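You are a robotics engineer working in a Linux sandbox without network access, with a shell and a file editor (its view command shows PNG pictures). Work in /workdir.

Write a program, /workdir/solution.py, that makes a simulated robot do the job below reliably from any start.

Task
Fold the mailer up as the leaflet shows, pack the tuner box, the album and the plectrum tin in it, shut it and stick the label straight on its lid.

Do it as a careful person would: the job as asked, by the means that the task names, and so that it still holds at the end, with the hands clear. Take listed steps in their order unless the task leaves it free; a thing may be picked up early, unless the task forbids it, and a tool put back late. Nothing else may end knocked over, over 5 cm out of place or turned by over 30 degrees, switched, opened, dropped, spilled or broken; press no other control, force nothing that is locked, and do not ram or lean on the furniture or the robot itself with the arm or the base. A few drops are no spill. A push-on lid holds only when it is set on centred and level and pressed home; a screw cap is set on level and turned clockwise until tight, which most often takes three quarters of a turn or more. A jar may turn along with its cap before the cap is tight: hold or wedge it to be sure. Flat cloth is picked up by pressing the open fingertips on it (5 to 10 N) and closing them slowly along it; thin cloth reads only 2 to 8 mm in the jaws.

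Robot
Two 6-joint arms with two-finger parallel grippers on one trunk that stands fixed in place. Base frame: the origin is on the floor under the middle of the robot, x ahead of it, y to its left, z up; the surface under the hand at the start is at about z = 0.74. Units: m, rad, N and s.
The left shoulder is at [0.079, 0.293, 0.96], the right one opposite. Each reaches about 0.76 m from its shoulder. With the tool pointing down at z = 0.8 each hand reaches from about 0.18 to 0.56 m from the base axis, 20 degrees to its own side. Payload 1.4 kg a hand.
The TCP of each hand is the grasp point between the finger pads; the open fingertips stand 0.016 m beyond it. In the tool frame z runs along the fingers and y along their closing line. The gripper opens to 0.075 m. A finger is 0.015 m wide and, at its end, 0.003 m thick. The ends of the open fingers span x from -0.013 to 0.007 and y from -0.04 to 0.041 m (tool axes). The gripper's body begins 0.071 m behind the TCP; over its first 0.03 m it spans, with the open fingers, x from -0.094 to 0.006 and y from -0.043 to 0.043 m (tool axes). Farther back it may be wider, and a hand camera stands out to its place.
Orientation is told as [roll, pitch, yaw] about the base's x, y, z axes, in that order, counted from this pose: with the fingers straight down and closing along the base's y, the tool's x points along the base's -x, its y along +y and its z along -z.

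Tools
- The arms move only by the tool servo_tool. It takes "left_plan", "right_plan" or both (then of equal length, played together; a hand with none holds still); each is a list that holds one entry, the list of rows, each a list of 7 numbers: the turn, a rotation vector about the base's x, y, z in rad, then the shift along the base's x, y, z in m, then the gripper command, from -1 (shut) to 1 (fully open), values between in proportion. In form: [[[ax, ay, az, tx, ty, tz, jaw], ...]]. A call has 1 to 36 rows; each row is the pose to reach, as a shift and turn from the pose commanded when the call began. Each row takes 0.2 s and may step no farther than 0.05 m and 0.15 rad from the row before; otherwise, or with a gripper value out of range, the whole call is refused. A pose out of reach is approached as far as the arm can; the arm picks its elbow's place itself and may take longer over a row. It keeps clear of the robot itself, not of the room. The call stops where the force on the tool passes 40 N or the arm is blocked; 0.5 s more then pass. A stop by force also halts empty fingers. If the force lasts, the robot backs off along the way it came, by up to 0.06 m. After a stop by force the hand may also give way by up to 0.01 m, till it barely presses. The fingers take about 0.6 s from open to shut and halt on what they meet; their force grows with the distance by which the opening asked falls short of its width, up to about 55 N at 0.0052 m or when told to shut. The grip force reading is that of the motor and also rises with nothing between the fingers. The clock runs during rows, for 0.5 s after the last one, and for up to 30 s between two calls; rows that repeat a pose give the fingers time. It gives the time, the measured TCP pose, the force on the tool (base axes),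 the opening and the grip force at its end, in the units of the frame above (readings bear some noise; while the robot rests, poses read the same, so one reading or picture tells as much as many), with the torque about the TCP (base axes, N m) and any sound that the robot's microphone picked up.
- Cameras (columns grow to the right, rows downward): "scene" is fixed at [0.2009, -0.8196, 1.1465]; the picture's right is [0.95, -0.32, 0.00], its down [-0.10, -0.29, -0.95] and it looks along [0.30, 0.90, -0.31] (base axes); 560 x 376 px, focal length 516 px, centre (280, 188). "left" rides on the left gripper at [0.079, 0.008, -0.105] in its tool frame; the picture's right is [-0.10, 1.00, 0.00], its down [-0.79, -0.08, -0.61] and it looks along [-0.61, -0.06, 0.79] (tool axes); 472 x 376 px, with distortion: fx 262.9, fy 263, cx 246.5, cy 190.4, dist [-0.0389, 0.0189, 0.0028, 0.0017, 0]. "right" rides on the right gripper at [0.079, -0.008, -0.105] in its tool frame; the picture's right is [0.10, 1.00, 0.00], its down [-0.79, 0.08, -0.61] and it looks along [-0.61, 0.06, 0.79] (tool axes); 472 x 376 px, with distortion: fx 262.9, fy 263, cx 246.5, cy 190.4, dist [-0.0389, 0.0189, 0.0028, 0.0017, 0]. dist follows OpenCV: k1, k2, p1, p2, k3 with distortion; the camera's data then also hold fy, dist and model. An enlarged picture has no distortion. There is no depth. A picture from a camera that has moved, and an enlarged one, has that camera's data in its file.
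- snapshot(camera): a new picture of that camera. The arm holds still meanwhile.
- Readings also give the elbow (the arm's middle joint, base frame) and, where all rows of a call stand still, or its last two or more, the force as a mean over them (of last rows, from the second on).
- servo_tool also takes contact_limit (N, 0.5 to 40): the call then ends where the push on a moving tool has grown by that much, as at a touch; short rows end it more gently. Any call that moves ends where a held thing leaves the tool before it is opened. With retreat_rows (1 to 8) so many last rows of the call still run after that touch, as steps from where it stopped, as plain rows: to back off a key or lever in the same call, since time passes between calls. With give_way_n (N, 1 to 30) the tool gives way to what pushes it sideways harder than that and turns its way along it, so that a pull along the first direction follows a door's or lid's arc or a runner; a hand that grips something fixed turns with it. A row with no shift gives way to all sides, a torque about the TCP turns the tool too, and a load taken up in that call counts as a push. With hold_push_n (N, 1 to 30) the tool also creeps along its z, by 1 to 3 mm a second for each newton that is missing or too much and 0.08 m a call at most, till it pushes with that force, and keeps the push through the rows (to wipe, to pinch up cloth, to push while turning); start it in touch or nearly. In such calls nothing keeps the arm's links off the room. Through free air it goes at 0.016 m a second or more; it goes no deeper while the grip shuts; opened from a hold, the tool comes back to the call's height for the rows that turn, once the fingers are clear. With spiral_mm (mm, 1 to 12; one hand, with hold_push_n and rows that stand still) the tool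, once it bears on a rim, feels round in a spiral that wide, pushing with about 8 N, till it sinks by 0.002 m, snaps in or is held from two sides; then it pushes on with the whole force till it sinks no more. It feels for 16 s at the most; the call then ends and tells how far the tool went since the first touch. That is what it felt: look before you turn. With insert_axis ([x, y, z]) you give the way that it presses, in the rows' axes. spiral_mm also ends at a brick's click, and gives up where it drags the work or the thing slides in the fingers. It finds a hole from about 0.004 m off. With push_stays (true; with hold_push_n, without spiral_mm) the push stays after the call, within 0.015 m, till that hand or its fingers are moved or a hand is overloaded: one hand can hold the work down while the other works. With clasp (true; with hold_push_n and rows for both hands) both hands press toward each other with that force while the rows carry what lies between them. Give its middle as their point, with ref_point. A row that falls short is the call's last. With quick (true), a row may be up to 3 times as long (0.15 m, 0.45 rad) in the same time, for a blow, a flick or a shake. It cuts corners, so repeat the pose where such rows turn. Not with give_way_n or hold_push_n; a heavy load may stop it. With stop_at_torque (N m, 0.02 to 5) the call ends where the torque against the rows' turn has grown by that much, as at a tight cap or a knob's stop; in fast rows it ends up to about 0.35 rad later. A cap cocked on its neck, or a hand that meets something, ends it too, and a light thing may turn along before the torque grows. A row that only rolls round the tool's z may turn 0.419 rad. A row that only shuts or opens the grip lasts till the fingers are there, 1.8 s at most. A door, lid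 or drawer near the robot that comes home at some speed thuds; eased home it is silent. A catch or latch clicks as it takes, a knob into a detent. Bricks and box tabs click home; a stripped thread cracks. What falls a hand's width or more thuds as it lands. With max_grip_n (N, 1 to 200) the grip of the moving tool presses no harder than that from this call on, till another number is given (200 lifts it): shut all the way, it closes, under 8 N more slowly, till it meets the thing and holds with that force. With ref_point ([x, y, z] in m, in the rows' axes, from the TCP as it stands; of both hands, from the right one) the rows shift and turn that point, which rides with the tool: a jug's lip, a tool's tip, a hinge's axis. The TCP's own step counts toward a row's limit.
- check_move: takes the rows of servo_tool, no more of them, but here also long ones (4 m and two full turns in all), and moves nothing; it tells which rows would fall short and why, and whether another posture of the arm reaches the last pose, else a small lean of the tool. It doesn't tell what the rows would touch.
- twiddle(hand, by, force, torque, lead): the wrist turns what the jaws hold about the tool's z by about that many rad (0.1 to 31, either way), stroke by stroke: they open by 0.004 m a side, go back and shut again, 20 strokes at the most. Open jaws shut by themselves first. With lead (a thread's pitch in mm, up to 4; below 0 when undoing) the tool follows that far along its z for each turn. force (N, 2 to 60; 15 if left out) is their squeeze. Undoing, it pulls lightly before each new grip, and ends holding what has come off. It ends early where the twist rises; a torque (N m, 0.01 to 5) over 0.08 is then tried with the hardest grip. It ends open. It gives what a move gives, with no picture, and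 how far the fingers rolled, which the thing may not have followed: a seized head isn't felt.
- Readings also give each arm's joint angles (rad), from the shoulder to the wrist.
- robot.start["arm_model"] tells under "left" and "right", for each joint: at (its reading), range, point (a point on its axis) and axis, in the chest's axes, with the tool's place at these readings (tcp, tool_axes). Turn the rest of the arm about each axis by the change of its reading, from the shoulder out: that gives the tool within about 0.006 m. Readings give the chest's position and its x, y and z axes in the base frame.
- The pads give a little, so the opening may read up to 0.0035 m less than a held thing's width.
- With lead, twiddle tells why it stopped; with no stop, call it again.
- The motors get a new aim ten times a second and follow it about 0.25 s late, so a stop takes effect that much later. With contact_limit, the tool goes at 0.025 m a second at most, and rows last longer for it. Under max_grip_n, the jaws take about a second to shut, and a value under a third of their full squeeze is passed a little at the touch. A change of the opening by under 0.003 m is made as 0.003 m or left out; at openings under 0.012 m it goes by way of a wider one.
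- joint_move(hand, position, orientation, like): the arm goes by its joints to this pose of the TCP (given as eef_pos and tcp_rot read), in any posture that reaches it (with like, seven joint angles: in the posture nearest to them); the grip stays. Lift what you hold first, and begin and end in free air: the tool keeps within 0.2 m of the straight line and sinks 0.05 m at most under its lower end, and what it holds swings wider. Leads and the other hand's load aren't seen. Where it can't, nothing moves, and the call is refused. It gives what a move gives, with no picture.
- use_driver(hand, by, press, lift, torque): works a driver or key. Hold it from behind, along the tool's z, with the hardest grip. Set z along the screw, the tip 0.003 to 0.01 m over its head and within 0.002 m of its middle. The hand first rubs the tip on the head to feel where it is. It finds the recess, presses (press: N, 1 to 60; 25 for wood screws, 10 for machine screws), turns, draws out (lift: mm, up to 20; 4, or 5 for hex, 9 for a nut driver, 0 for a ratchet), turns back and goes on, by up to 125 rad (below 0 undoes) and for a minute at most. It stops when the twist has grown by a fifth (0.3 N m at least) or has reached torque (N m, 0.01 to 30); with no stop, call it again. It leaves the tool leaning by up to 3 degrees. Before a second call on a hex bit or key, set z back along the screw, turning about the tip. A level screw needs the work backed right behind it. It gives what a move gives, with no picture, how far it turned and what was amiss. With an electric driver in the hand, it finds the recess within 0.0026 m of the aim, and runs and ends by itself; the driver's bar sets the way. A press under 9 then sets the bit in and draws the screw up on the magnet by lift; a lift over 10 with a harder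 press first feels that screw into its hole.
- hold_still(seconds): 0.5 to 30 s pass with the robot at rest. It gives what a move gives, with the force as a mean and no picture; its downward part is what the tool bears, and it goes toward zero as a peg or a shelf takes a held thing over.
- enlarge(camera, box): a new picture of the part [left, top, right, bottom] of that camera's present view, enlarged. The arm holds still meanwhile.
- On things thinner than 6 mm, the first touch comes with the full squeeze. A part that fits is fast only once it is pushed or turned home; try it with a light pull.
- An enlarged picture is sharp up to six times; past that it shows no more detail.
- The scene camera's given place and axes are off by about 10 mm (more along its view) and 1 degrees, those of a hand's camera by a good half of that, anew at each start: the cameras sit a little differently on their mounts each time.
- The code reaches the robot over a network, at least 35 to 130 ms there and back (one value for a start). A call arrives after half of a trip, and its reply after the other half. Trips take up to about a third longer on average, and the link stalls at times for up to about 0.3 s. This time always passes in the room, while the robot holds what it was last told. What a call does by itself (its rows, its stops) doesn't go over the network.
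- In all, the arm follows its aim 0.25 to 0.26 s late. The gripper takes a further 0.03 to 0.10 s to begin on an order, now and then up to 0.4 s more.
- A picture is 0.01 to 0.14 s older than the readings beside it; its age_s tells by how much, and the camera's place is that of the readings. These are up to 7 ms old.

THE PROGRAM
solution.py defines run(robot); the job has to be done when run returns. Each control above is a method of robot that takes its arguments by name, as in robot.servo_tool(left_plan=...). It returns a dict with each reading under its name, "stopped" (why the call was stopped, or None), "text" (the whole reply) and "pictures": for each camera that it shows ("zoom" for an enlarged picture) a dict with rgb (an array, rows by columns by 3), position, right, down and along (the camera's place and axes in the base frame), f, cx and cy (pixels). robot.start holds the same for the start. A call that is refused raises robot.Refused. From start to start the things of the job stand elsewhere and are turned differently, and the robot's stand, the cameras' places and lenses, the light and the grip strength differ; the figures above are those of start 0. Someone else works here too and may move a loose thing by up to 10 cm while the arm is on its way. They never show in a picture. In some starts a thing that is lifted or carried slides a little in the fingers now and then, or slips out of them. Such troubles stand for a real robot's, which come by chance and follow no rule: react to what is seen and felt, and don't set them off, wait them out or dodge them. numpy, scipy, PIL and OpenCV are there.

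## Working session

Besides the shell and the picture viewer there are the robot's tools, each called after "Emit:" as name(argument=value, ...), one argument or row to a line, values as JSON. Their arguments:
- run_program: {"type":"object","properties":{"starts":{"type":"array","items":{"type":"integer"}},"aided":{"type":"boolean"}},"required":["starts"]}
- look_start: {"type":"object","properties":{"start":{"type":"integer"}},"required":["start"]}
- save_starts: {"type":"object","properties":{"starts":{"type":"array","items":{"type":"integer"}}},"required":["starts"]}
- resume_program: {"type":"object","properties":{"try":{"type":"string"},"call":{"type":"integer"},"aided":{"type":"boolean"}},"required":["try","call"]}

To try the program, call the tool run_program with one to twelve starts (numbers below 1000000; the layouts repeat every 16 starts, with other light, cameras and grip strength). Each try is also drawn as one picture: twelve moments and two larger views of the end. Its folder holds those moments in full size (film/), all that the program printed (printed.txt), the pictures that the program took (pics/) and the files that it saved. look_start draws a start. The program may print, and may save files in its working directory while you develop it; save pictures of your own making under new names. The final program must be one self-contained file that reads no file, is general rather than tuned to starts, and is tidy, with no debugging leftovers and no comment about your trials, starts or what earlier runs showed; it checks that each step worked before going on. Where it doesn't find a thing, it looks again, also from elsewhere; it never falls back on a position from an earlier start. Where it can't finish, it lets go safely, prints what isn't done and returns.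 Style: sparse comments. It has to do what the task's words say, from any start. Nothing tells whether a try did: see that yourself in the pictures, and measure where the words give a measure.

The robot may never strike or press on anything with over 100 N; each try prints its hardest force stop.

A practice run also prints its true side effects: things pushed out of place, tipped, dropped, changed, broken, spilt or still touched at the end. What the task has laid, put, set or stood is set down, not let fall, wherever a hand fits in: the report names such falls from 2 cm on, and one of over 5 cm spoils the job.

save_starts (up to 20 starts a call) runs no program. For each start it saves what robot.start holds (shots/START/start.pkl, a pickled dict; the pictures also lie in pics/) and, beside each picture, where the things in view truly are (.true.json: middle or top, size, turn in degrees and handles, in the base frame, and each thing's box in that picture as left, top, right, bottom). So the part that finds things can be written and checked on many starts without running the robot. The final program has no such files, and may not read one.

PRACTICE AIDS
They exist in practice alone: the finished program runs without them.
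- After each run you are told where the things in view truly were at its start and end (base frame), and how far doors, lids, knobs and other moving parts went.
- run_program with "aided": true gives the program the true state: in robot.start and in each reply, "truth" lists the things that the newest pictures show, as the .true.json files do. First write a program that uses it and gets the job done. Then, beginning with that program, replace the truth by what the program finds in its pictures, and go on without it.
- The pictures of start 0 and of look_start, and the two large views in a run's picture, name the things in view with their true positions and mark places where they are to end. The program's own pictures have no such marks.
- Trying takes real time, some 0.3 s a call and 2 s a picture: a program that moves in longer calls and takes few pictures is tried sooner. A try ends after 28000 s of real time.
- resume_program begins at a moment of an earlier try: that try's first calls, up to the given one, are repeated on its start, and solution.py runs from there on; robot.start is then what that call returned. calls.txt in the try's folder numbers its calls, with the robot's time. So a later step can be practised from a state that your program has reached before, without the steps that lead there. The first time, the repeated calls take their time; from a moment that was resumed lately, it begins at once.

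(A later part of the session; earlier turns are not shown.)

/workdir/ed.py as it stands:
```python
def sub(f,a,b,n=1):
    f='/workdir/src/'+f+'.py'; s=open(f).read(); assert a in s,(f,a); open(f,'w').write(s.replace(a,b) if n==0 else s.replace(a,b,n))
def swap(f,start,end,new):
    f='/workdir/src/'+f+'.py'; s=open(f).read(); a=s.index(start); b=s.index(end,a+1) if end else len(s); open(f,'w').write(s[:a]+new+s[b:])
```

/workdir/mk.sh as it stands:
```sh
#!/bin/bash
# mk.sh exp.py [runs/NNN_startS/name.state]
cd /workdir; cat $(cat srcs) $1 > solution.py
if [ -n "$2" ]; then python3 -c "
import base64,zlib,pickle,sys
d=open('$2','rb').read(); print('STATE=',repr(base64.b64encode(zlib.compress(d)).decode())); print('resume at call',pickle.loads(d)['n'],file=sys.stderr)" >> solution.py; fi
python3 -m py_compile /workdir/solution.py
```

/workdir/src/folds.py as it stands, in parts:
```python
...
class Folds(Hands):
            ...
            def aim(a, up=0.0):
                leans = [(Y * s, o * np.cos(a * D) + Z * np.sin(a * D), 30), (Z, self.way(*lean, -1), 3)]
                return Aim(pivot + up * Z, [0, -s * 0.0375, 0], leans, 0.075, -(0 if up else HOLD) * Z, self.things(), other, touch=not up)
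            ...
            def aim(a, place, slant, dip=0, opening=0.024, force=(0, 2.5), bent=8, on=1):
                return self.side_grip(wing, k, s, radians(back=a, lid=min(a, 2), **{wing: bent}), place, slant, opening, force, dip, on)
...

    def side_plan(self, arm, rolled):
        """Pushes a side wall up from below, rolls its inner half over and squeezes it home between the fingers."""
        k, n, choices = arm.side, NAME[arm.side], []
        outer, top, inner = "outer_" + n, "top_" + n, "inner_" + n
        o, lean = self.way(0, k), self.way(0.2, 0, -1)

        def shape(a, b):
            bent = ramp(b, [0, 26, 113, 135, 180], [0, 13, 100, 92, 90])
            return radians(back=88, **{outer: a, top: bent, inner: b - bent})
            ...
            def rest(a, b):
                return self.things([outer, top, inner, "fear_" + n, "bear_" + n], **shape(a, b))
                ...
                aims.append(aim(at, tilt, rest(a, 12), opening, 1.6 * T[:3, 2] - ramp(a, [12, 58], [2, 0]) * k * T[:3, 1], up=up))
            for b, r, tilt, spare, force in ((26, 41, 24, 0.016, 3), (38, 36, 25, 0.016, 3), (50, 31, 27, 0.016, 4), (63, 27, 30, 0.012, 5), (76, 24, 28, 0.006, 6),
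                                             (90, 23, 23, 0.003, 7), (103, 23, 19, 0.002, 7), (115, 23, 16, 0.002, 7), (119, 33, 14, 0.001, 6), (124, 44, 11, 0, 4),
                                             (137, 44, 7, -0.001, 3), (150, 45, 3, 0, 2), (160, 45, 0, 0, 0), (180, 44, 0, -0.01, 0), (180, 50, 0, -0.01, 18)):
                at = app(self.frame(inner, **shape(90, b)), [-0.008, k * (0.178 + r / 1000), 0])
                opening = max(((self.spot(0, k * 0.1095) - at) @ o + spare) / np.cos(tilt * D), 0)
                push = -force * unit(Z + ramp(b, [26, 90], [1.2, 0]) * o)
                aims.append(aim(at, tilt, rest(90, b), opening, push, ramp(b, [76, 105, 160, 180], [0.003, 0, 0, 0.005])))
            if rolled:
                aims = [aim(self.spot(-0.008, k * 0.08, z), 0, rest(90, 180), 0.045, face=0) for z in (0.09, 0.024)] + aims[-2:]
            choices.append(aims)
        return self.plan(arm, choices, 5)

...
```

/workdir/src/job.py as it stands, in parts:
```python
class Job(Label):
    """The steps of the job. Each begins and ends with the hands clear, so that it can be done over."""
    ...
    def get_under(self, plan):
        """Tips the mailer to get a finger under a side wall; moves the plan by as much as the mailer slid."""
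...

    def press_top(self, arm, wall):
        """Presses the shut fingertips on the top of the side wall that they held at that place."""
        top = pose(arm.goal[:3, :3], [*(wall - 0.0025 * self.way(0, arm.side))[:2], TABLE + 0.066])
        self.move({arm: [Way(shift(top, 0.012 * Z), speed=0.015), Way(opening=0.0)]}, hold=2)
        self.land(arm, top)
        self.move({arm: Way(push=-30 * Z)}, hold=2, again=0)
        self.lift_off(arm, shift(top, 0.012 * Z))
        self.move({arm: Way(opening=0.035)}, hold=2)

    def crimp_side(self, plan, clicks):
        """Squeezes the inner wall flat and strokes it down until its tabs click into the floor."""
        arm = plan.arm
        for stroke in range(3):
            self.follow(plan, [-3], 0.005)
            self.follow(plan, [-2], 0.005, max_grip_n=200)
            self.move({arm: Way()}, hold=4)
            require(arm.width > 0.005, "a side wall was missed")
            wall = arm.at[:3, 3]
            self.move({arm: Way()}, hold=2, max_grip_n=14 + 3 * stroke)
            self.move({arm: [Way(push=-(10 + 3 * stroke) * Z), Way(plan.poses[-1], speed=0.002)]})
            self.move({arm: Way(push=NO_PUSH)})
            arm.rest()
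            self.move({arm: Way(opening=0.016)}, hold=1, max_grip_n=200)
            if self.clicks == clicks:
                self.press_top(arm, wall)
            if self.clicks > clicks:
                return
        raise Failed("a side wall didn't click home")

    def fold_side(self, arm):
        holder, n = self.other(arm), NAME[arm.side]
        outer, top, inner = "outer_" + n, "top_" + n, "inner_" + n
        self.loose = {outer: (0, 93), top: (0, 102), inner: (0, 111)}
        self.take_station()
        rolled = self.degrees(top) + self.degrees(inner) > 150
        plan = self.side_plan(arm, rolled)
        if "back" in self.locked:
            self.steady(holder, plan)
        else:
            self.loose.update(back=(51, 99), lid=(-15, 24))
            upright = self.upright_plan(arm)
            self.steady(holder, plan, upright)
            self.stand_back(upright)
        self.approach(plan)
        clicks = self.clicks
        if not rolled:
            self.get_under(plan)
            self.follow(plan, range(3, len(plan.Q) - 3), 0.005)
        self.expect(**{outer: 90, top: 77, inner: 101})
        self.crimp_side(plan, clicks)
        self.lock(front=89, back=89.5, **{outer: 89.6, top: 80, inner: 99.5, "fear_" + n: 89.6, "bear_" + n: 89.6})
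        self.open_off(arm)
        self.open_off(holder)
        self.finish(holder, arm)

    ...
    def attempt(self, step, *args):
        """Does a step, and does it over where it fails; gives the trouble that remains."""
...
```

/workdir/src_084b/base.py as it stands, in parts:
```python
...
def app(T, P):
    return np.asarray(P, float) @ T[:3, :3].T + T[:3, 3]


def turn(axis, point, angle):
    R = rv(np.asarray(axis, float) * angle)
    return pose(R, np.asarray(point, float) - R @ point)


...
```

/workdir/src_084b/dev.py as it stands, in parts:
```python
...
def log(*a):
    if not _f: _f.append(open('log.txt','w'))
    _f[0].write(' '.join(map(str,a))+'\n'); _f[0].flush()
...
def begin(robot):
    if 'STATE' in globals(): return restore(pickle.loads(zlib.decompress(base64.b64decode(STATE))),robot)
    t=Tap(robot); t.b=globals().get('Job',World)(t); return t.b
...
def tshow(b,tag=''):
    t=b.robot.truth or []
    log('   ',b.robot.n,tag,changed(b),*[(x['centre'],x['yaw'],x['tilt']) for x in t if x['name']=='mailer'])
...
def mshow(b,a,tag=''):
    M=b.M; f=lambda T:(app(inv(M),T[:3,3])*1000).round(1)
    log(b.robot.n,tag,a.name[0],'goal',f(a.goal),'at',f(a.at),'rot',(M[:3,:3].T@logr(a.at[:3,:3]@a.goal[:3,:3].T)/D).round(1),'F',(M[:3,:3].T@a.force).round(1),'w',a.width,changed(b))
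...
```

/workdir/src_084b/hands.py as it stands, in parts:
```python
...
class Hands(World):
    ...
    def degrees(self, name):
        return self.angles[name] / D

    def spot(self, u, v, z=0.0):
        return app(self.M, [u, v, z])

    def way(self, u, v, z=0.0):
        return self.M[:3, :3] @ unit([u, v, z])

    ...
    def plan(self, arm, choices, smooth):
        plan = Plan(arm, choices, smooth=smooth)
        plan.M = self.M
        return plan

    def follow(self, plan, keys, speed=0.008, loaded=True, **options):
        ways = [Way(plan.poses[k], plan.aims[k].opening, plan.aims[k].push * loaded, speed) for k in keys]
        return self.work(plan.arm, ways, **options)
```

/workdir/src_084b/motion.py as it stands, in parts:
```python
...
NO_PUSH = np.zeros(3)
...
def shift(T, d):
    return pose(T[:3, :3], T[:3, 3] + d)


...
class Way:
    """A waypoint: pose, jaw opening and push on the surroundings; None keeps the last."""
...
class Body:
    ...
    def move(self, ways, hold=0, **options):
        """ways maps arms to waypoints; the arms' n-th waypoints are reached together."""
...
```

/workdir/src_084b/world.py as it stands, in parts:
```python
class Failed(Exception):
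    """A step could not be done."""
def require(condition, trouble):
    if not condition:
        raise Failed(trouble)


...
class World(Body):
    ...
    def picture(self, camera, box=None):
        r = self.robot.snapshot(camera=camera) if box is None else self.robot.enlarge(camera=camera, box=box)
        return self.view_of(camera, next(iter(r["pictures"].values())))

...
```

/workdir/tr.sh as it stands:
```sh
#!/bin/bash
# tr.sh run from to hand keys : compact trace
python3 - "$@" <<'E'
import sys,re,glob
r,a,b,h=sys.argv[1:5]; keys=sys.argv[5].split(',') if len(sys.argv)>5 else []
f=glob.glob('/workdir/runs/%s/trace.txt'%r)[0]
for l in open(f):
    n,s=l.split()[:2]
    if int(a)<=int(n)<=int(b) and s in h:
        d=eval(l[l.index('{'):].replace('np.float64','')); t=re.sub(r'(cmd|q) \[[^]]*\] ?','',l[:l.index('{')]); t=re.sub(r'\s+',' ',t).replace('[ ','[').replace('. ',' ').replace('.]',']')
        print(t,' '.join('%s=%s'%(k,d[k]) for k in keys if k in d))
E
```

```bash
cd /workdir; ./tr.sh 084_start41 402 420 l box,outer_l,top_l,inner_l | cut -c1-220; echo;  ./tr.sh 078_start5 424 445 r box,outer_r,top_r,inner_r | cut -c1-220; echo; ./tr.sh 083_start22 387 405 l box,outer_l,top_l,inner_l | cut -c1-220; echo; ./tr.sh 078_start12 448 464 r box,outer_r,top_r,inner_r | cut -c1-220; grep -h "click" runs/084_start41/log.txt runs/078_start5/log.txt runs/083_start22/log.txt runs/078_start12/log.txt | tr '\n' ' '
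```

```text
402 l goal [-8.4 94 23.9] at [-12.4 87.7 22.2] push [0 0 -2] F [-1.7 0 2 ] w 0.0309  box=[5.8, -5.7, 0.2, 0.0] outer_l=89.7 top_l=98.5 inner_l=53.2
403 l goal [-8.4 97.5 21.2] at [-12.3 90.7 20.9] push [0 0 0] F [-2.2 0.8 1.8] w 0.0252  box=[5.8, -5.7, 0.2, 0.0] outer_l=89.6 top_l=98.4 inner_l=60.9
404 l goal [-8.4 105.2 19.2] at [-11.9 92.6 21.1] push [0 0 0] F [-3.7 1.1 10.7] w 0.019  box=[5.8, -5.7, 0.2, 0.0] outer_l=90.1 top_l=82.7 inner_l=83.2
405 l goal [-8.4 105.2 19.2] at [-11.8 93.1 20.9] push [0 0 0] F [-2.2 0.6 11 ] w 0.018  box=[6.8, -5.7, -0.8, 0.0] outer_l=90.2 top_l=80.1 inner_l=87.0
406 l goal [-8.4 105.2 19.2] at [-11.7 93.6 20.7] push [0 0 0] F [-2.2 -1 7.8] w 0.0184  box=[6.8, -5.7, -0.8, 0.0] outer_l=89.4 top_l=81.3 inner_l=86.1
407 l goal [-8.4 105.1 13.7] at [-11.1 92.8 20.8] push [0 0 -10] F [-4.4 3.1 18.8] w 0.0201  box=[6.8, -5.7, -0.8, 0.0] outer_l=90.4 top_l=78.0 inner_l=89.6
408 l goal [-8.4 105.1 13.7] at [-12.1 93.6 19.3] push [0 0 0] F [-4.9 3.6 9.9] w 0.0201  box=[6.8, -5.7, -0.8, 0.0] outer_l=90.4 top_l=77.7 inner_l=90.0
409 l goal [-12.1 93.6 19.3] at [-12.9 93 19.5] push [0 0 0] F [-1.3 6.1 3.7] w 0.019  box=[6.8, -5.7, -0.8, 0.0] outer_l=90.5 top_l=75.3 inner_l=93.9
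410 l goal [-11.8 90.6 78 ] at [-20.7 105.8 57.2] push [0 0 0] F [1 4.5 -11.9] w 0.0085  box=[3.5, 8.2, 1.2, 8.0] outer_l=90.4 top_l=63.0 inner_l=116.8
411 l goal [-11.8 90.6 75 ] at [-20.2 105.5 58.1] push [0 0 0] F [1.3 5 -4.8] w 0.0085  box=[3.5, 8.2, 1.2, 8.0] outer_l=90.4 top_l=62.9 inner_l=116.8
412 l goal [-11.8 90.6 75 ] at [-21.1 105.1 57.5] push [0 0 0] F [3.1 7.3 -9.3] w 0.0085  box=[3.5, 9.2, 1.2, 8.0] outer_l=90.4 top_l=63.0 inner_l=116.8
413 l goal [-11.8 90.6 75 ] at [-19.4 102.9 62.5] push [0 0 0] F [3.6 6.7 -12.8] w 0.0085  box=[4.5, 8.3, 1.2, 9.0] outer_l=90.4 top_l=62.2 inner_l=117.5
414 l goal [-11.8 90.6 75 ] at [-17.5 102 68.1] push [0 0 0] F [4.5 6.8 -15.6] w 0.0082  box=[6.5, 8.3, 0.2, 11.0] outer_l=90.4 top_l=60.7 inner_l=118.9
415 l goal [-11.8 90.6 62 ] at [-17.6 104.8 62 ] push [0 0 0] F [1 5.6 4.1] w 0.0085  box=[5.5, 9.3, 0.2, 9.0] outer_l=90.4 top_l=62.5 inner_l=117.2
416 l goal [-17.6 104.8 62 ] at [-26.2 108.1 38.6] push [0 0 -30] F [1.3 5.5 11 ] w 0.0095  box=[-0.5, 9.2, 3.2, 2.0] outer_l=90.4 top_l=66.4 inner_l=113.5
417 l goal [-17.6 104.8 62 ] at [-24.7 108.2 39.3] push [0 0 0] F [3.6 3.3 -7.4] w 0.0088  box=[1.5, 7.2, 2.2, 3.0] outer_l=90.4 top_l=64.3 inner_l=115.6
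418 l goal [-11.8 90.6 78 ] at [-20.5 105.8 58.7] push [0 0 0] F [1.6 5 -12.6] w 0.0085  box=[3.5, 9.2, 1.2, 8.0] outer_l=90.4 top_l=61.6 inner_l=118.1
419 l goal [-11.8 90.6 78 ] at [-12.8 93.7 79.2] push [0 0 0] F [0.2 1.7 -1.6] w 0.0354  box=[4.5, 9.3, 1.2, 6.0] outer_l=88.4 top_l=54.3 inner_l=69.0
420 l goal [-8.4 97.5 21.2] at [-10.9 99.1 17.8] push [0 0 0] F [-1.4 0.4 2.3] w 0.0235  box=[5.6, 3.3, 0.2, 0.0] outer_l=90.1 top_l=73.4 inner_l=91.1

424 r goal [-8.2 -93.6 25.8] at [-11.5 -92.2 25.6] push [0 0 -2] F [-2 -1.5 4.7] w 0.0308  outer_r=88.9 top_r=98.1 inner_r=53.7
425 r goal [-8.2 -97.1 23.1] at [-10.6 -96.1 24.3] push [0 0 0] F [-1.7 -1.6 2.1] w 0.0234  outer_r=89.1 top_r=97.5 inner_r=63.7
426 r goal [-8.3 -104.8 21.1] at [-10.5 -97.4 24.3] push [0 0 0] F [-2 0.2 11.5] w 0.0187  outer_r=90.4 top_r=81.8 inner_r=84.0
427 r goal [-8.3 -104.8 21.1] at [-10.5 -97.9 24.3] push [0 0 0] F [-1.7 -0.2 11 ] w 0.0178  outer_r=90.4 top_r=79.4 inner_r=87.7
428 r goal [-8.3 -104.8 21.1] at [-10.1 -98.3 24.3] push [0 0 0] F [-1.3 2.1 9.8] w 0.0181  outer_r=90.1 top_r=79.5 inner_r=87.9
429 r goal [-8.9 -104.8 15 ] at [-9.1 -97 23.8] push [0 0 -10] F [-3.6 -1.6 17.1] w 0.0185  outer_r=90.4 top_r=78.2 inner_r=89.4
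430 r goal [-8.9 -104.8 15 ] at [-10.1 -98.7 22.4] push [0 0 0] F [-4.6 -1.4 10.7] w 0.0184  outer_r=90.4 top_r=77.9 inner_r=89.8
431 r goal [-10.1 -98.7 22.4] at [-11 -98.1 23 ] push [0 0 0] F [-0.4 -2.7 2.9] w 0.0175  outer_r=90.4 top_r=75.9 inner_r=93.0
434 r goal [-8.3 -104.8 21.1] at [-8.7 -104.1 24 ] push [0 0 0] F [1 1.1 0.2] w 0.0157  outer_r=89.7 top_r=69.6 inner_r=107.1
434 r goal [-8.3 -104.8 21.1] at [-8.7 -104.1 24 ] push [0 0 0] F [1 1.1 0.2] w 0.0157  outer_r=89.7 top_r=69.6 inner_r=107.1
435 r goal [-8.3 -104.8 21.1] at [-8.1 -103.6 24.1] push [0 0 0] F [0.3 0.3 0.1] w 0.0084  outer_r=90.3 top_r=69.3 inner_r=110.8
436 r goal [-8.3 -104.8 21.1] at [-8.1 -103.6 24.1] push [0 0 0] F [1.2 0.3 -0.6] w 0.0084  outer_r=90.3 top_r=69.2 inner_r=110.8
437 r goal [-8.3 -104.8 21.1] at [-8.1 -103.7 24.1] push [0 0 0] F [1.2 0.8 0 ] w 0.0089  outer_r=90.2 top_r=69.4 inner_r=110.7
438 r goal [-8.9 -104.8 15 ] at [-6.8 -101.9 23.3] push [0 0 -12] F [-4.5 -2.7 20 ] w 0.0096  outer_r=90.4 top_r=75.5 inner_r=104.7
439 r goal [-8.9 -104.8 15 ] at [-8.3 -103.8 21.7] push [0 0 0] F [-4.2 -2.4 6 ] w 0.0095  outer_r=90.4 top_r=75.9 inner_r=104.3
440 r goal [-8.3 -103.8 21.7] at [-9.2 -104.8 19.9] push [0 0 0] F [-0.3 -0.8 -0.5] w 0.0155  outer_r=89.7 top_r=75.7 inner_r=103.4
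441 r goal [-8.3 -104.8 21.1] at [-13.7 -106.1 19.6] push [0 0 0] F [1.3 1.9 -1.5] w 0.0156  outer_r=89.7 top_r=77.6 inner_r=101.6
442 r goal [-8.3 -104.8 21.1] at [-11.5 -104.1 19.8] push [0 0 0] F [1.9 1.3 0 ] w 0.0085  outer_r=90.2 top_r=77.8 inner_r=102.6
443 r goal [-8.3 -104.8 21.1] at [-11.5 -104.2 19.9] push [0 0 0] F [1.6 0.5 -0.4] w 0.0085  outer_r=90.2 top_r=77.8 inner_r=102.6
444 r goal [-8.3 -104.8 21.1] at [-11.5 -104.3 19.9] push [0 0 0] F [1.7 1.3 0.4] w 0.009  outer_r=90.2 top_r=77.8 inner_r=102.5
445 r goal [-8.9 -104.8 15 ] at [-10.4 -102.4 19.1] push [0 0 -14] F [-3.6 -3.1 18.9] w 0.0096  outer_r=90.4 top_r=79.5 inner_r=100.8

387 l goal [-8.3 94.5 22.5] at [-12.8 84.5 21 ] push [0 0 -2] F [-2.2 -0.3 2.4] w 0.0326  box=[1.7, -12.8, -1.2, 0.0] outer_l=88.9 top_l=98.1 inner_l=55.1
388 l goal [-8.7 98 19.2] at [-12.2 86.5 18.6] push [0 0 0] F [-2.3 -0.7 3.3] w 0.0252  box=[1.7, -11.8, -1.2, 0.0] outer_l=89.1 top_l=98.1 inner_l=62.9
389 l goal [-8.7 105.7 17.2] at [-12 87.5 18.5] push [0 0 0] F [-2.4 2.7 5.1] w 0.0207  box=[1.7, -11.8, -1.2, 0.0] outer_l=89.1 top_l=91.5 inner_l=72.1
390 l goal [-8.7 105.7 17.2] at [-12 87.6 18.5] push [0 0 0] F [-3.8 3.6 4.5] w 0.0201  box=[1.7, -11.8, -1.2, 0.0] outer_l=89.0 top_l=89.4 inner_l=75.0
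391 l goal [-8.7 105.7 17.2] at [-11.9 87.7 18.7] push [0 0 0] F [-3.7 0.1 3.8] w 0.0204  box=[1.7, -11.8, -1.2, 0.0] outer_l=89.0 top_l=88.5 inner_l=76.2
392 l goal [-8.5 105.3 12.6] at [-12.8 89.6 17 ] push [0 0 -10] F [-1.6 1.5 18.4] w 0.0235  box=[1.7, -11.8, -1.2, 0.0] outer_l=90.5 top_l=73.1 inner_l=97.6
393 l goal [-8.5 105.3 12.6] at [-13.6 91 15.6] push [0 0 0] F [-2.5 1.2 6 ] w 0.0231  box=[1.7, -11.8, -1.2, 0.0] outer_l=90.5 top_l=72.5 inner_l=98.8
396 l goal [-13.6 91 15.6] at [-14.3 93.3 16.8] push [0 0 0] F [-0.1 9.8 4.6] w 0.0153  box=[1.7, -12.8, -1.2, 0.0] outer_l=90.4 top_l=67.2 inner_l=112.8
396 l goal [-13.6 91 15.6] at [-14.3 93.3 16.8] push [0 0 0] F [-0.1 9.8 4.6] w 0.0153  box=[1.7, -12.8, -1.2, 0.0] outer_l=90.4 top_l=67.2 inner_l=112.8
397 l goal [-8.7 105.7 17.2] at [-13.8 96.3 16.6] push [0 0 0] F [0.1 -2.9 -2.1] w 0.0167  box=[1.7, -11.8, -1.2, 1.0] outer_l=90.0 top_l=69.8 inner_l=110.2
398 l goal [-8.7 105.7 17.2] at [-13.7 93.3 16.5] push [0 0 0] F [0.3 -4.4 0.8] w 0.0085  box=[1.7, -11.8, -1.2, 1.0] outer_l=90.0 top_l=70.5 inner_l=109.6
399 l goal [-8.7 105.7 17.2] at [-13.7 93.4 16.5] push [0 0 0] F [-0 -5.4 0.8] w 0.0085  box=[1.7, -11.8, -1.2, 1.0] outer_l=90.0 top_l=70.4 inner_l=109.7
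400 l goal [-8.7 105.7 17.2] at [-13.7 93.4 16.7] push [0 0 0] F [1.1 -4.4 0.6] w 0.0088  box=[1.7, -11.8, -1.2, 1.0] outer_l=90.0 top_l=70.3 inner_l=109.8
401 l goal [-11.3 93 19.4] at [-11.3 93 19.4] push [0 0 0] F [2.1 -3.7 7.8] w 0.0088  box=[1.8, -10.8, -1.2, 1.0] outer_l=90.0 top_l=70.3 inner_l=109.8
402 l goal [-11.3 93 19.4] at [-14.6 92.2 16.7] push [0 0 0] F [-0.7 0.3 -0.1] w 0.0088  box=[1.8, -10.8, -1.2, 1.0] outer_l=90.0 top_l=70.4 inner_l=109.7
403 l goal [-14.6 92.2 16.7] at [-14.9 91.7 16.7] push [0 0 0] F [0.1 0.1 0.2] w 0.016  box=[1.8, -10.8, -1.2, 0.0] outer_l=89.9 top_l=69.4 inner_l=109.4
404 l goal [-8.7 105.7 17.2] at [-12.4 95.3 16.1] push [0 0 0] F [-2.9 -1.1 1.6] w 0.016  box=[1.8, -10.8, -1.2, 0.0] outer_l=89.9 top_l=69.4 inner_l=109.3
405 l goal [-8.7 105.7 17.2] at [-12.4 93.7 16.2] push [0 0 0] F [-3.3 -0.9 0.4] w 0.0085  box=[1.8, -10.8, -1.2, 0.0] outer_l=90.0 top_l=70.0 inner_l=110.1

448 r goal [-8.8 -93.9 22.6] at [-16.2 -94.4 17.6] push [0 0 -2] F [-1.6 -2.3 1.5] w 0.0302  outer_r=89.0 top_r=98.2 inner_r=58.3
451 r goal [-8.7 -97.4 19.9] at [-14.3 -97.3 17.6] push [0 0 0] F [-1.9 -0.9 1 ] w 0.0252  outer_r=88.8 top_r=80.3 inner_r=83.1
451 r goal [-8.7 -97.4 19.9] at [-14.3 -97.3 17.6] push [0 0 0] F [-1.9 -0.9 1 ] w 0.0252  outer_r=88.8 top_r=80.3 inner_r=83.1
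451 r goal [-8.7 -97.4 19.9] at [-14.3 -97.3 17.6] push [0 0 0] F [-1.9 -0.9 1 ] w 0.0252  outer_r=88.8 top_r=80.3 inner_r=83.1
452 r goal [-8.8 -105.1 17.9] at [-12.9 -104.5 16.8] push [0 0 0] F [0.6 1.7 5.9] w 0.0086  outer_r=90.3 top_r=71.8 inner_r=108.4
453 r goal [-8.8 -105.1 17.9] at [-12.8 -104.4 16.8] push [0 0 0] F [-0.2 0.9 7.8] w 0.0086  outer_r=90.3 top_r=71.7 inner_r=108.4
454 r goal [-8.8 -105.1 17.9] at [-12.7 -104.6 16.7] push [0 0 0] F [-0.6 0.3 3.3] w 0.009  outer_r=90.3 top_r=71.9 inner_r=108.3
455 r goal [-9 -105.1 11.9] at [-12.3 -103.4 16.9] push [0 0 -10] F [-3.8 -2.3 17.9] w 0.0094  outer_r=90.4 top_r=76.7 inner_r=103.6
456 r goal [-9 -105.1 11.9] at [-12.8 -104.5 15.3] push [0 0 0] F [-4.3 -2.6 7.1] w 0.009  outer_r=90.4 top_r=77.5 inner_r=102.8
457 r goal [-12.8 -104.5 15.3] at [-15.3 -105.9 11.5] push [0 0 0] F [0.8 0.8 -0.8] w 0.0162  outer_r=89.7 top_r=77.5 inner_r=101.7
458 r goal [-8.8 -105.1 17.9] at [-12.6 -106 15.7] push [0 0 0] F [2.4 0.6 -0.5] w 0.0162  outer_r=89.7 top_r=78.5 inner_r=100.7
459 r goal [-8.8 -105.1 17.9] at [-9.8 -104 17.1] push [0 0 0] F [1.9 1.2 0.3] w 0.0086  outer_r=90.4 top_r=78.8 inner_r=101.6
460 r goal [-8.8 -105.1 17.9] at [-9.8 -104.1 17.1] push [0 0 0] F [1.9 1.6 0.6] w 0.0086  outer_r=90.4 top_r=78.7 inner_r=101.6
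461 r goal [-8.8 -105.1 17.9] at [-9.8 -104 17.1] push [0 0 0] F [2 2.4 1 ] w 0.009  outer_r=90.4 top_r=78.8 inner_r=101.6
462 r goal [-9 -105.1 11.9] at [-8 -103 17.7] push [0 0 -12] F [-3.9 -2.9 18.5] w 0.0094  outer_r=90.4 top_r=79.5 inner_r=100.8
463 r goal [-9 -105.1 11.9] at [-9.3 -104.9 15.8] push [0 0 0] F [-5.4 -1.7 8.2] w 0.0094  outer_r=90.4 top_r=79.5 inner_r=100.8
464 r goal [-9.3 -104.9 15.8] at [-10.7 -106.2 13 ] push [0 0 0] F [0.5 1 -0.8] w 0.0162  outer_r=89.7 top_r=79.4 inner_r=99.8
  !! call 424 heard: click, click   !! call 464 heard: click, click   !! call 380 heard: click, click   !! call 445 heard: click, click   FAILED: a side wall didn't click home   !! call 478 heard: click, click   FAILED: a side wall didn't click home   FAILED: a side wall didn't click home   FAILED: a side wall didn't click home STOPPED at 9 lock the right side a side wall didn't click home   !! call 403 heard: click, click   !! call 462 heard: click, click 
```

```bash
cd /workdir; python3 - <<'E'
from ed import *
swap('job','    def press_top(self','    def fold_side(','''    def crimp_side(self, plan, clicks):
        """Squeezes the inner wall flat, then strokes and wrings it down until its tabs click into the floor."""
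        arm = plan.arm
        self.follow(plan, [-3], 0.005)
        self.follow(plan, [-2], 0.005, max_grip_n=200)
        self.move({arm: Way()}, hold=4)
        for _ in range(3):
            if arm.width > 0.012:  # the tabs drag on the floor
                self.move({arm: Way(shift(arm.goal, 0.004 * Z), speed=0.002)}, hold=3)
        require(0.005 < arm.width < 0.014, "a side wall was missed")
        self.move({arm: Way()}, hold=2, max_grip_n=14)
        self.move({arm: [Way(push=-10 * Z), Way(plan.poses[-1], speed=0.002)]})
        self.move({arm: Way(push=NO_PUSH)}, max_grip_n=200)
        arm.rest()
        T = arm.goal
        for angle in (10, 13, 16, 18):
            if self.clicks == clicks:
                wrung = turn(self.way(arm.side, 0), app(T, [0, 0, -0.02]), angle * D) @ T
                self.move({arm: [Way(wrung, push=-10 * Z, speed=0.003), Way(), Way(T, push=NO_PUSH)]})
        require(self.clicks > clicks, "a side wall didn't click home")

''')
E
grep -n "def open_off" -A6 src/job.py; sed -n 1,60p src/world.py; cat src/fit.py
```

```text
17:    def open_off(self, arm, opening=0.03, back=0.06):
18-        self.move({arm: [Way(push=NO_PUSH), Way(), Way()] * bool(arm.push.any()) + [Way(opening=opening)]}, hold=2)
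19-        arm.lever = np.zeros(3)
20-        self.move({arm: Way(shift(arm.goal, -back * arm.goal[:3, 2]))})
21-
22-    def steady(self, holder, *plans):
23-        """Takes the front wall and stands it upright; holds the mailer down by it if the other hand has plans."""


class Failed(Exception):
    """A step could not be done."""


def require(condition, trouble):
    if not condition:
        raise Failed(trouble)


STAND = np.array(slab(-0.12, 0.15, -0.42, 0.42, 0.835) + slab(-0.12, 0.15, -0.42, 0.42, 0.895))


class World(Body):
    """The robot with its cameras and what it knows of the mailer."""

    def __init__(self, robot):
        super().__init__(robot)
        self.M = None  # the mailer's floor on the table
        self.angles = dict.fromkeys(PANELS, 0.0)
        self.locked = set()  # the hinges that can no longer move
        self.loose = {}  # the ranges of the hinges that the present step may move
        self.scene_fix = np.zeros(6)
        self.lenses = {c: self.view_of(c, pic) for c, pic in robot.start["pictures"].items()}

    def picture(self, camera, box=None):
        r = self.robot.snapshot(camera=camera) if box is None else self.robot.enlarge(camera=camera, box=box)
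        return self.view_of(camera, next(iter(r["pictures"].values())))

    def view_of(self, camera, pic):
        view = View(pic)
        view.arm = self.arms.get(camera)
        view.nominal = view.T
        if view.arm:
            view.on_hand, view.width = inv(view.arm.reported) @ view.T, view.arm.width
            view.q = view.arm.q - view.arm.zero
        self.place_view(view)
        return view

    def place_view(self, view):
        arm = view.arm
        view.T = arm.chain.fk(view.q + arm.zero) @ nudge(view.on_hand, arm.mount) if arm else nudge(view.nominal, self.scene_fix)
        view.blocked[:] = 0
        for a in self.arms.values():
            hand, links = a.solids()
            block(view, hand[:-2] if a is arm else hand + links, 5)
        if not arm:
            block(view, [STAND])

    def zoom(self, camera, points, margin=0.02):
        """An enlarged picture that takes in these points; None if the camera faces elsewhere."""
        full, arm = self.lenses[camera], self.arms.get(camera)
        Q = app(inv(arm.at @ nudge(full.on_hand, arm.mount) if arm else nudge(full.nominal, self.scene_fix)), np.array(points))
        px = full.project(Q)
        shown = (Q[:, 2] > 0.03) & np.all((px > 0) & (px < full.size), 1)
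        if shown.mean() < 0.25:
            return None
        px = px[shown]
        half = np.ptp(px, axis=0) / 2 + margin / Q[shown, 2].mean() * full.f[0]


def on_table(M, x):
    """M shifted along the base's x and y and turned about its own middle."""
    return pose(rv(Z * x[2]) @ M[:3, :3], M[:3, 3] + [x[0], x[1], 0])


class Fit:
    """The mailer's place and hinge angles, fitted to several pictures at once."""

    def __init__(self, views, M, angles, locked=()):
        self.views, self.M, self.angles, self.locked = views, M, dict(angles), locked
        self.M0, self.angles0 = M, dict(angles)
        self.errors = np.zeros((len(views), 6))  # of each camera's place
        self.votes = []
        for v in views:
            card, table = card_mask(v)
            votes = (1.4 * card - 0.6 * table - 0.4) * (v.blocked == 0)
            w, h = v.size // 2
            scale = np.linalg.norm(v.T[:3, 3] - M[:3, 3]) / v.f[0] / 0.005
            self.votes.append(cv2.resize(votes[:2 * h, :2 * w], (w, h), interpolation=cv2.INTER_AREA) * (2 * scale) ** 2)

    def camera(self, k):
        """From the base frame to that of a camera."""
        T, e = self.views[k].T, self.errors[k]
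        return inv(pose(rv(e[3:]) @ T[:3, :3], T[:3, 3] + e[:3]))

    def cover(self, F):
        return sum(votes[silhouette(v, self.camera(k) @ F, 2) > 0].sum() for k, (v, votes) in enumerate(zip(self.views, self.votes)))

    def hits(self, F, which=None, reach=2.5):
        """For each edge point that should show: its panel and whether it does."""
        found = []
        for k, v in enumerate(self.views):
            panel, _, px, normal = visible_edges(v, self.camera(k) @ F, which)
            seen, ok = find_steps(v, px, normal, reach)
            found.append(np.c_[panel, ok & (np.linalg.norm(seen - px, axis=1) < reach - 0.3)])
        return np.vstack(found).T

    def search_place(self, step):
        P = frames(np.eye(4), self.angles)
        moves = [np.multiply(m, [1, 1, 6]) for m in np.array(list(np.ndindex(3, 3, 3))) - 1 if 0 < np.abs(m).sum() < 3]
        best = self.cover(self.M @ P)
        while step > 0.002:
            score, M = max(((self.cover(M @ P), M) for M in (on_table(self.M, step * m) for m in moves)), key=lambda c: c[0])
            if score > best:
                best, self.M = score, M
            else:
                step /= 2

    def search_round(self):
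        """A coarse search, for a mailer that has been moved far."""
        P = frames(np.eye(4), self.angles)
        places = [on_table(self.M, np.subtract(m, (4, 4, 3)) * [0.035, 0.035, 0.2]) for m in np.ndindex(9, 9, 7)]
        self.M = self.M0 = max(places, key=lambda M: self.cover(M @ P))

    def search_angle(self, name, low, high):
        which, scores = CARRIES[NAMES.index(name)], []
        trials = np.arange(low, high + 1, 3) * D
        for a in trials:
            F = frames(self.M, {**self.angles, name: a})
            scores.append(0.3 * self.cover(F) + np.sum(self.hits(F, which, 3.5)[1] - 0.35) - 3 * abs(a - self.angles0[name]))
        self.angles[name] = self.angles0[name] = trials[np.argmax(np.convolve(np.pad(scores, 1, "edge"), [1, 2, 1], "valid"))]

    def refine(self, reaches, loose, place=0.03):
        """Least squares on the edges; loose gives the doubt in each angle."""
        n, views = len(NAMES), self.views
        doubts = [([0.003] * 3 + [0.006] * 3) if v.arm else ([0.001] * 3 + [0.001] * 3) for v in views]
        sigma = np.r_[place, place, 8 * place, [1e-5 if m in self.locked else loose.get(m, 1.5 * D) for m in NAMES], np.ravel(doubts)]
        for reach in reaches:
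            F = frames(self.M, self.angles)
            hinges = each(F, np.array([p[1] for p in PANELS.values()]))
            axes = np.einsum("nij,nj->ni", F[:, :3, :3], [p[2] for p in PANELS.values()])
            axes[0] = 0
            rows, misses = [], []
            for k, v in enumerate(views):
                C = self.camera(k)
                panel, at, px, normal = visible_edges(v, C @ F)
                seen, ok = find_steps(v, px, normal, reach)
                panel, P, px, seen, normal = panel[ok], each(F[panel[ok]], at[ok]), px[ok], seen[ok], normal[ok]
                g = np.stack([np.sum((v.project(app(C, P + 1e-5 * e)) - px) * normal, 1) / 1e-5 for e in (X, Y, Z)], 1)
                J = np.zeros((len(P), len(sigma)))
                J[:, :2], J[:, 2] = g[:, :2], np.cross(P - self.M[:3, 3], g)[:, 2]
                J[:, 3:3 + n] = np.sum(np.cross(axes, P[:, None] - hinges) * g[:, None], 2) * CARRIES.T[panel]
                J[:, 3 + n + 6 * k:9 + n + 6 * k] = -np.c_[g, np.cross(P - v.T[:3, 3], g)]
                rows.append(J)
                misses.append(np.sum((seen - px) * normal, 1))
            J, miss = np.vstack(rows), np.concatenate(misses)
            E = self.M[:3, :3] @ self.M0[:3, :3].T
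            x = np.r_[(self.M - self.M0)[:2, 3], np.arctan2(E[1, 0], E[0, 0]), [self.angles[m] - self.angles0[m] for m in NAMES], self.errors.ravel()]
            dx = np.zeros(len(x))
            for scale in (reach, reach / 2, reach / 4, reach / 4):
                w = 1 / (1 + ((miss - J @ dx) / scale) ** 2) ** 2 / (4 + (reach / 3) ** 2)
                H = J.T @ (J * w[:, None]) + np.diag(sigma ** -2.0)
                dx = np.linalg.solve(H, J.T @ (w * miss) - x / sigma ** 2)
            self.M, self.errors = on_table(self.M, dx), self.errors + dx[3 + n:].reshape(-1, 6)
            self.angles = {m: self.angles[m] + d for m, d in zip(NAMES, dx[3:])}
        self.doubt = dict(zip(NAMES, np.sqrt(np.diag(np.linalg.inv(H)))[3:]))
        panel, ok = self.hits(frames(self.M, self.angles))
        self.share = ok.sum() / (len(ok) + 10)
        self.support = {m: ok[panel == k].sum() / (np.sum(panel == k) + 3) for k, m in enumerate(NAMES)}

    def run(self, ranges, step=0.016):
        """ranges gives the least and greatest angle (degrees) of the hinges that may have moved."""
        loose = {m: 6 * D for m in ranges}
        for reaches in ((14, 9, 6, 4), (6, 4, 3, 3)):
            if step:
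                self.search_place(step)
            for m in sorted(set(ranges) - set(self.locked), key=NAMES.index):
                self.search_angle(m, *ranges[m])
            if step:
                self.search_place(step / 2)
            self.refine(reaches, loose)
            step = 0
        return self
```

```bash
cd /workdir; python3 - <<'E'
from ed import *
sub('folds','def side_plan(self, arm, rolled):','def side_plan(self, arm, begun):')
sub('folds','''            if rolled:
                aims = [aim(self.spot(-0.008, k * 0.08, z), 0, rest(90, 180), 0.045, face=0) for z in (0.09, 0.024)] + aims[-2:]
''','''            if begun:
                aims[:15] = [aim(self.spot(-0.008, k * v, z), 35, rest(90, 180), 0.06, face=0) for v, z in ((0.18, 0.11), (0.18, 0.074), (0.061, 0.08))]
''')
sub('job','''        rolled = self.degrees(top) + self.degrees(inner) > 150
        plan = self.side_plan(arm, rolled)
''','''        begun = self.degrees(outer) > 30
        plan = self.side_plan(arm, begun)
''')
sub('job','''        if not rolled:
            self.get_under(plan)
            self.follow(plan, range(3, len(plan.Q) - 3), 0.005)
''','''        if not begun:
            self.get_under(plan)
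        self.follow(plan, range(1 if begun else 3, len(plan.Q) - 3), 0.005)
''')
E
cat > exp/stall.py <<'E'
def run(robot):
    global FRONT
    FRONT=91.5
    b=begin(robot); arm=b.left; holder=b.right
    old=Job.crimp_side
    def bad(s,plan,clicks):
        global FRONT
        s.follow(plan, [-3], 0.005); s.follow(plan, [-2], 0.005, max_grip_n=200); s.move({arm: Way()}, hold=4); mshow(b,arm,'squeezed')
        Job.crimp_side=old; FRONT=87
        raise Failed('test')
    Job.crimp_side=bad
    log('result',b.attempt(b.fold_side,arm)); b.picture('scene'); tshow(b)
E
./mk.sh exp/stall.py runs/084_start39/s08.state
```

```text
resume at call 352
```

Emit:
resume_program(
  try="084_start39",
  call=352,
  aided=true,
)

```text
start 39: the program ran to its end; ended at 977 s after 80 calls; force stops 0; side effects: none; picture: runs/088_start39/film.png
truly, at the start (base frame, m): mailer middle [0.357, -0.152, 0.741], turned -107.0 degrees; tuner box middle [0.413, 0.193, 0.749], turned -82.0 degrees; mailer inside top [0.361, -0.154, 0.743], turned -107.0 degrees; album middle [0.608, 0.075, 0.748], turned 138.0 degrees; plectrum tin middle [0.297, 0.194, 0.748], turned 51.0 degrees; label middle [0.445, -0.439, 0.815], turned -88.0 degrees; mailer right outer wall middle [0.315, -0.286, 0.741], turned to 0.0 degrees (shut 90.0, open 0.0); mailer right wall top middle [0.305, -0.319, 0.741], turned to 0.0 degrees (shut 90.0, open 0.0); mailer right front ear middle [0.224, -0.253, 0.741], turned to -0.0 degrees (shut 90.0, open 0.0); mailer right inner wall middle [0.295, -0.352, 0.741], turned to 0.0 degrees (shut 90.0, open 0.0); mailer right back ear middle [0.409, -0.31, 0.741], turned to 0.0 degrees (shut 90.0, open 0.0); mailer front wall middle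 [0.263, -0.123, 0.741], turned to 0.0 degrees (shut 90.0, open 0.0); mailer back wall middle [0.451, -0.182, 0.741], turned to -0.0 degrees (shut 90.0, open 0.0); mailer right lid wing middle [0.508, -0.326, 0.741], turned to 0.0 degrees (shut 90.0, open 0.0); label feeder middle [0.471, -0.438, 0.777], turned -88.0 degrees; mailer lid middle [0.543, -0.21, 0.741], turned to -0.0 degrees (shut 90.0, open 0.0)
truly, at the end (base frame, m): mailer middle [0.368, 0.032, 0.741], turned -91.0 degrees; tuner box middle [0.407, 0.402, 0.749], turned 17.0 degrees; mailer inside top [0.372, 0.032, 0.743], turned -91.0 degrees; album middle [0.52, 0.407, 0.748], turned -165.0 degrees; plectrum tin middle [0.29, 0.396, 0.748], turned -132.0 degrees; label middle [0.445, -0.439, 0.815], turned -88.0 degrees; mailer tuck flap middle [0.442, 0.031, 0.962], turned to 0.0 degrees (shut 90.0, open 0.0); mailer right lid wing middle [0.438, -0.089, 0.871], turned to 0.7 degrees (shut 90.0, open 0.0); mailer left lid wing middle [0.441, 0.152, 0.871], turned to 0.6 degrees (shut 90.0, open 0.0); mailer left wall top middle [0.369, 0.137, 0.806], turned to 73.2 degrees (shut 90.0, open 0.0); mailer lid middle [0.439, 0.031, 0.869], turned to 0.5 degrees (shut 90.0, open 0.0); mailer left front ear middle [0.331, 0.138, 0.773], turned to 89.6 degrees (shut 90.0, open 0.0); mailer right front ear middle [0.328, -0.077, 0.773], turned to 80.9 degrees (shut 90.0, open 0.0); mailer left inner wall middle [0.369, 0.134, 0.775], turned to 105.9 degrees (shut 90.0, open 0.0); mailer left outer wall middle [0.369, 0.141, 0.773], turned to 89.8 degrees (shut 90.0, open 0.0); mailer right inner wall middle [0.365, -0.177, 0.742], turned to 0.2 degrees (shut 90.0, open 0.0)
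truly, parts that move: mailer right outer wall turns from 90 (shut) to 0 (open) degrees: 0 at the start, 0 to 4.4 on the way, 0.1 at the end; mailer right wall top turns from 90 (shut) to 0 (open) degrees: 0 at the start, 0 to 0.4 on the way, 0.4 at the end; mailer right front ear turns from 90 (shut) to 0 (open) degrees: -0 at the start, -0 to 80.9 on the way, 80.9 at the end; mailer right inner wall turns from 90 (shut) to 0 (open) degrees: 0 at the start, 0 to 0.3 on the way, 0.2 at the end; mailer right back ear turns from 90 (shut) to 0 (open) degrees: 0 at the start, 0 to 92 on the way, 91.6 at the end; mailer front wall turns from 90 (shut) to 0 (open) degrees: 0 at the start, 0 to 92 on the way, 87.3 at the end; mailer back wall turns from 90 (shut) to 0 (open) degrees: -0 at the start, -0 to 92 on the way, 87.5 at the end; mailer right lid wing turns from 90 (shut) to 0 (open) degrees: 0 at the start, 0 to 0.8 on the way, 0.7 at the end
```

```bash
cd /workdir; cat runs/088_start39/log.txt | cut -c1-220; ./tr.sh 088_start39 382 470 l box,back,front,outer_l,top_l,inner_l | cut -c1-200
```

```text
    sight 365 l 0.78 [ 1.2 13.1 -2.9]
382 squeezed l goal [ -8.6 105.4  15.7] at [-11.3 100.8  15.7] rot [-0.1  0.9 -0.6] F [-1.2 -2.5 10.8] w 0.0084 {'fear_l': 89.7, 'outer_l': 90.1, 'inner_l': 113.0, 'top_l': 67.0, 'front': 91.4, 'bear_l': 89.7, 'fear_r': 
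  FAILED: test
  look 393 3 share 0.77 moved [ 5. -5.] -0.4 err [-1.9 -0.9] 0.2 back 85/86.1(0.5) lid 2/1.1(0.6) outer_l 48/49.5(0.9) top_l 102/42.5(0.9) inner_l 2/62.4(0.5)
  !! call 422 heard: click, click
  look 431 3 share 0.84 moved [ 4. -6.] 1.3 err [-1.3  0.9] 0.5 back 89/87.7(0.2) lid -3/0.5(0.5) outer_l 90/89.8(0.9) top_l 80/73.2(0.9) inner_l 99/105.9(0.8)
result None
    432  {'top_l': 73.2, 'inner_l': 105.9, 'back': np.float64(87.7)} ([0.368, 0.032, 0.741], -91.0, 0)
382 l goal [-8.6 105.4 15.7] at [-11.3 100.8 15.7] push [0 0 0] F [-1.2 -2.5 10.8] w 0.0084  box=[7.2, -5.5, -0.6, 0.0] front=91.4 outer_l=90.1 top_l=67.0 inner_l=113.0
383 l goal [-8.6 105.4 15.7] at [-11.3 100.8 15.7] push [0 0 0] F [-1.4 -3.5 11.3] w 0.0084  box=[7.2, -5.5, -0.6, 0.0] front=91.4 outer_l=90.1 top_l=66.9 inner_l=113.0
384 l goal [-11.3 100.8 15.7] at [-11.9 101.3 14.3] push [0 0 0] F [-0.7 -0 -0.2] w 0.0305  box=[7.2, -5.5, -0.6, 0.0] front=91.4 outer_l=89.5 top_l=66.6 inner_l=103.2
385 l goal [-26.6 100.6 72.7] at [-17.1 95.7 78.6] push [0 0 0] F [0.1 0.6 -1.2] w 0.0302  box=[7.2, -5.5, -0.6, 0.0] front=91.8 outer_l=54.2 top_l=43.9 inner_l=64.4
389 l goal [-76.8 198.2 380.5] at [-79.2 198.6 384.3] push [0 0 0] F [0.1 -0.8 -1.1] w 0.0302  box=[7.2, -4.5, -0.6, 0.0] back=86.2 front=87.3
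403 l goal [77.2 161.3 178.8] at [78.6 160.1 178 ] push [0 0 0] F [0.7 -0.3 1.6] w 0.0451  box=[0.9, 3.3, -0.8, 0.0] back=85.1 front=86.0 top_l=42.5 inner_l=62.4
405 l goal [75.3 124.2 128.8] at [73.8 124.7 129 ] push [0 0 0] F [2.2 1.3 2.3] w 0.0022  box=[0.5, -2.2, -0.0, 0.0] back=85.2 front=86.0 top_l=42.5 inner_l=62.4
406 l goal [75.3 124.2 128.8] at [73.8 124.7 129.1] push [0 0 0] F [2.8 2.6 1.7] w 0.0022  box=[0.5, -2.2, -0.0, 0.0] back=85.2 front=86.0 top_l=42.5 inner_l=62.4
407 l goal [54.7 124.2 128.6] at [55.8 125 130.1] push [0.3 0 -5 ] F [1.7 1.7 6.5] w 0.0022  box=[0.5, -2.2, -0.0, 0.0] back=92.0 front=86.0 outer_l=49.4 top_l=42.5 inner_l=62.4
409 l goal [67.4 158.6 178.2] at [66.9 157.8 175.7] push [0 0 0] F [-0.5 -1.2 -0.6] w 0.0598  box=[0.5, -2.2, -0.0, 0.0] back=88.7 front=86.0 top_l=42.5 inner_l=62.4
410 l goal [-11.7 201.4 92.9] at [-16.9 198.5 91.6] push [0 0 0] F [1.7 0.4 -0.7] w 0.0598  box=[0.5, -2.2, -0.0, 0.0] front=86.0 outer_l=49.4 top_l=42.5 inner_l=62.4
411 l goal [-11.7 201.4 92.9] at [-9 203.6 93.5] push [0 0 0] F [2.5 0.4 0 ] w 0.0598  box=[0.5, -2.2, -0.0, 0.0] front=86.0 outer_l=49.4 top_l=42.5 inner_l=62.4
412 l goal [-11.7 201.4 92.9] at [-12.4 202 89.1] push [0 0 0] F [-1.5 -0.3 0 ] w 0.0598  box=[0.5, -2.2, -0.0, 0.0] front=86.0 outer_l=49.4 top_l=42.5 inner_l=62.4
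415 l goal [-8.6 94.1 21.7] at [-18.2 92.4 14.3] push [0 0 -2] F [-2.4 0.4 0.5] w 0.0319  box=[5.4, -5.3, 0.8, 0.0] back=87.8 front=86.1 outer_l=88.5 top_l=64.0 inner_l=95.9
416 l goal [-8.6 97.6 19 ] at [-14.8 93 14.6] push [0 0 0] F [-2.1 -0.1 0.3] w 0.0252  box=[5.4, -5.3, 0.8, 0.0] back=87.8 front=86.1 outer_l=88.8 top_l=65.1 inner_l=98.6
417 l goal [-8.6 105.3 17 ] at [-12.5 100.5 15.3] push [0 0 0] F [0.4 -3 11.1] w 0.0084  box=[5.4, -5.3, 0.8, 0.0] front=86.1 outer_l=90.3 top_l=68.9 inner_l=111.2
418 l goal [-8.6 105.3 17 ] at [-12.5 100.6 15.3] push [0 0 0] F [-1.1 -1.6 10.1] w 0.0084  box=[5.4, -5.3, 0.8, 0.0] front=86.1 outer_l=90.3 top_l=68.9 inner_l=111.2
419 l goal [-8.6 105.3 17 ] at [-12.4 100.7 15.3] push [0 0 0] F [-0.5 -1.9 8.3] w 0.0091  box=[5.4, -5.3, 0.8, 0.0] front=86.1 outer_l=90.1 top_l=69.2 inner_l=110.8
420 l goal [-8.6 105.2 11.4] at [-11.8 100.1 14.2] push [0 0 -10] F [-2.6 2.7 17.9] w 0.0101  box=[5.4, -5.3, 0.8, 0.0] back=86.8 front=86.0 outer_l=90.4 top_l=74.5 inner_l=105.7
421 l goal [-8.6 105.2 11.4] at [-12.8 100.4 12.3] push [0 0 0] F [-4.5 7.1 7.7] w 0.0094  box=[5.4, -5.3, 0.8, 0.0] back=86.8 front=86.0 outer_l=90.4 top_l=74.4 inner_l=105.8
422 l goal [-12.8 100.4 12.3] at [-14.6 97 11.8] push [0 0 0] F [2.4 2 -0.4] w 0.0091  box=[5.5, -7.3, 0.8, 1.0] back=86.8 front=86.5 outer_l=90.4 top_l=73.7 inner_l=106.5
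423 l goal [-12.8 100.4 12.3] at [-15.8 98.6 11.4] push [0 0 0] F [2.4 -1 -1.3] w 0.03  box=[5.5, -7.3, 0.8, 0.0] back=87.2 front=86.6 outer_l=89.8 top_l=73.2 inner_l=105.9
424 l goal [-36.8 94 66.9] at [-30 89 70.8] push [0 0 0] F [1.3 0.6 -1.1] w 0.03  box=[5.5, -7.3, 0.8, 0.0] front=86.6 outer_l=89.8 top_l=73.2 inner_l=105.9
428 l goal [-84.9 193.9 380.5] at [-87.2 194.5 384.7] push [0 0 0] F [-0 -0.8 -1 ] w 0.03  box=[5.5, -7.3, 0.8, 0.0] back=87.7 outer_l=89.8 top_l=73.2 inner_l=105.9
```

```bash
cd /workdir; python3 - <<'E'
from ed import *
swap('job','''        self.move({arm: Way(push=NO_PUSH)}, max_grip_n=200)
        arm.rest()
        T = arm.goal''','''        require(self.clicks > clicks''','''        self.move({arm: Way(push=NO_PUSH)})
        arm.rest()
        self.move({arm: Way(opening=0.016)}, hold=1, max_grip_n=200)
        T = arm.goal
        for angle in (10, 13, 16, 18):
            if self.clicks == clicks:
                self.move({arm: Way(opening=0.0)}, hold=4)
                self.move({arm: Way(turn(self.way(arm.side, 0), app(T, [0, 0, -0.02]), angle * D) @ T, push=-10 * Z, speed=0.003)}, hold=2)
                self.move({arm: [Way(push=NO_PUSH), Way(opening=0.02), Way(), Way(), Way(), Way(T)]})
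''')
E
./mk.sh exp/stall.py runs/084_start39/s08.state
```

```text
resume at call 352
```

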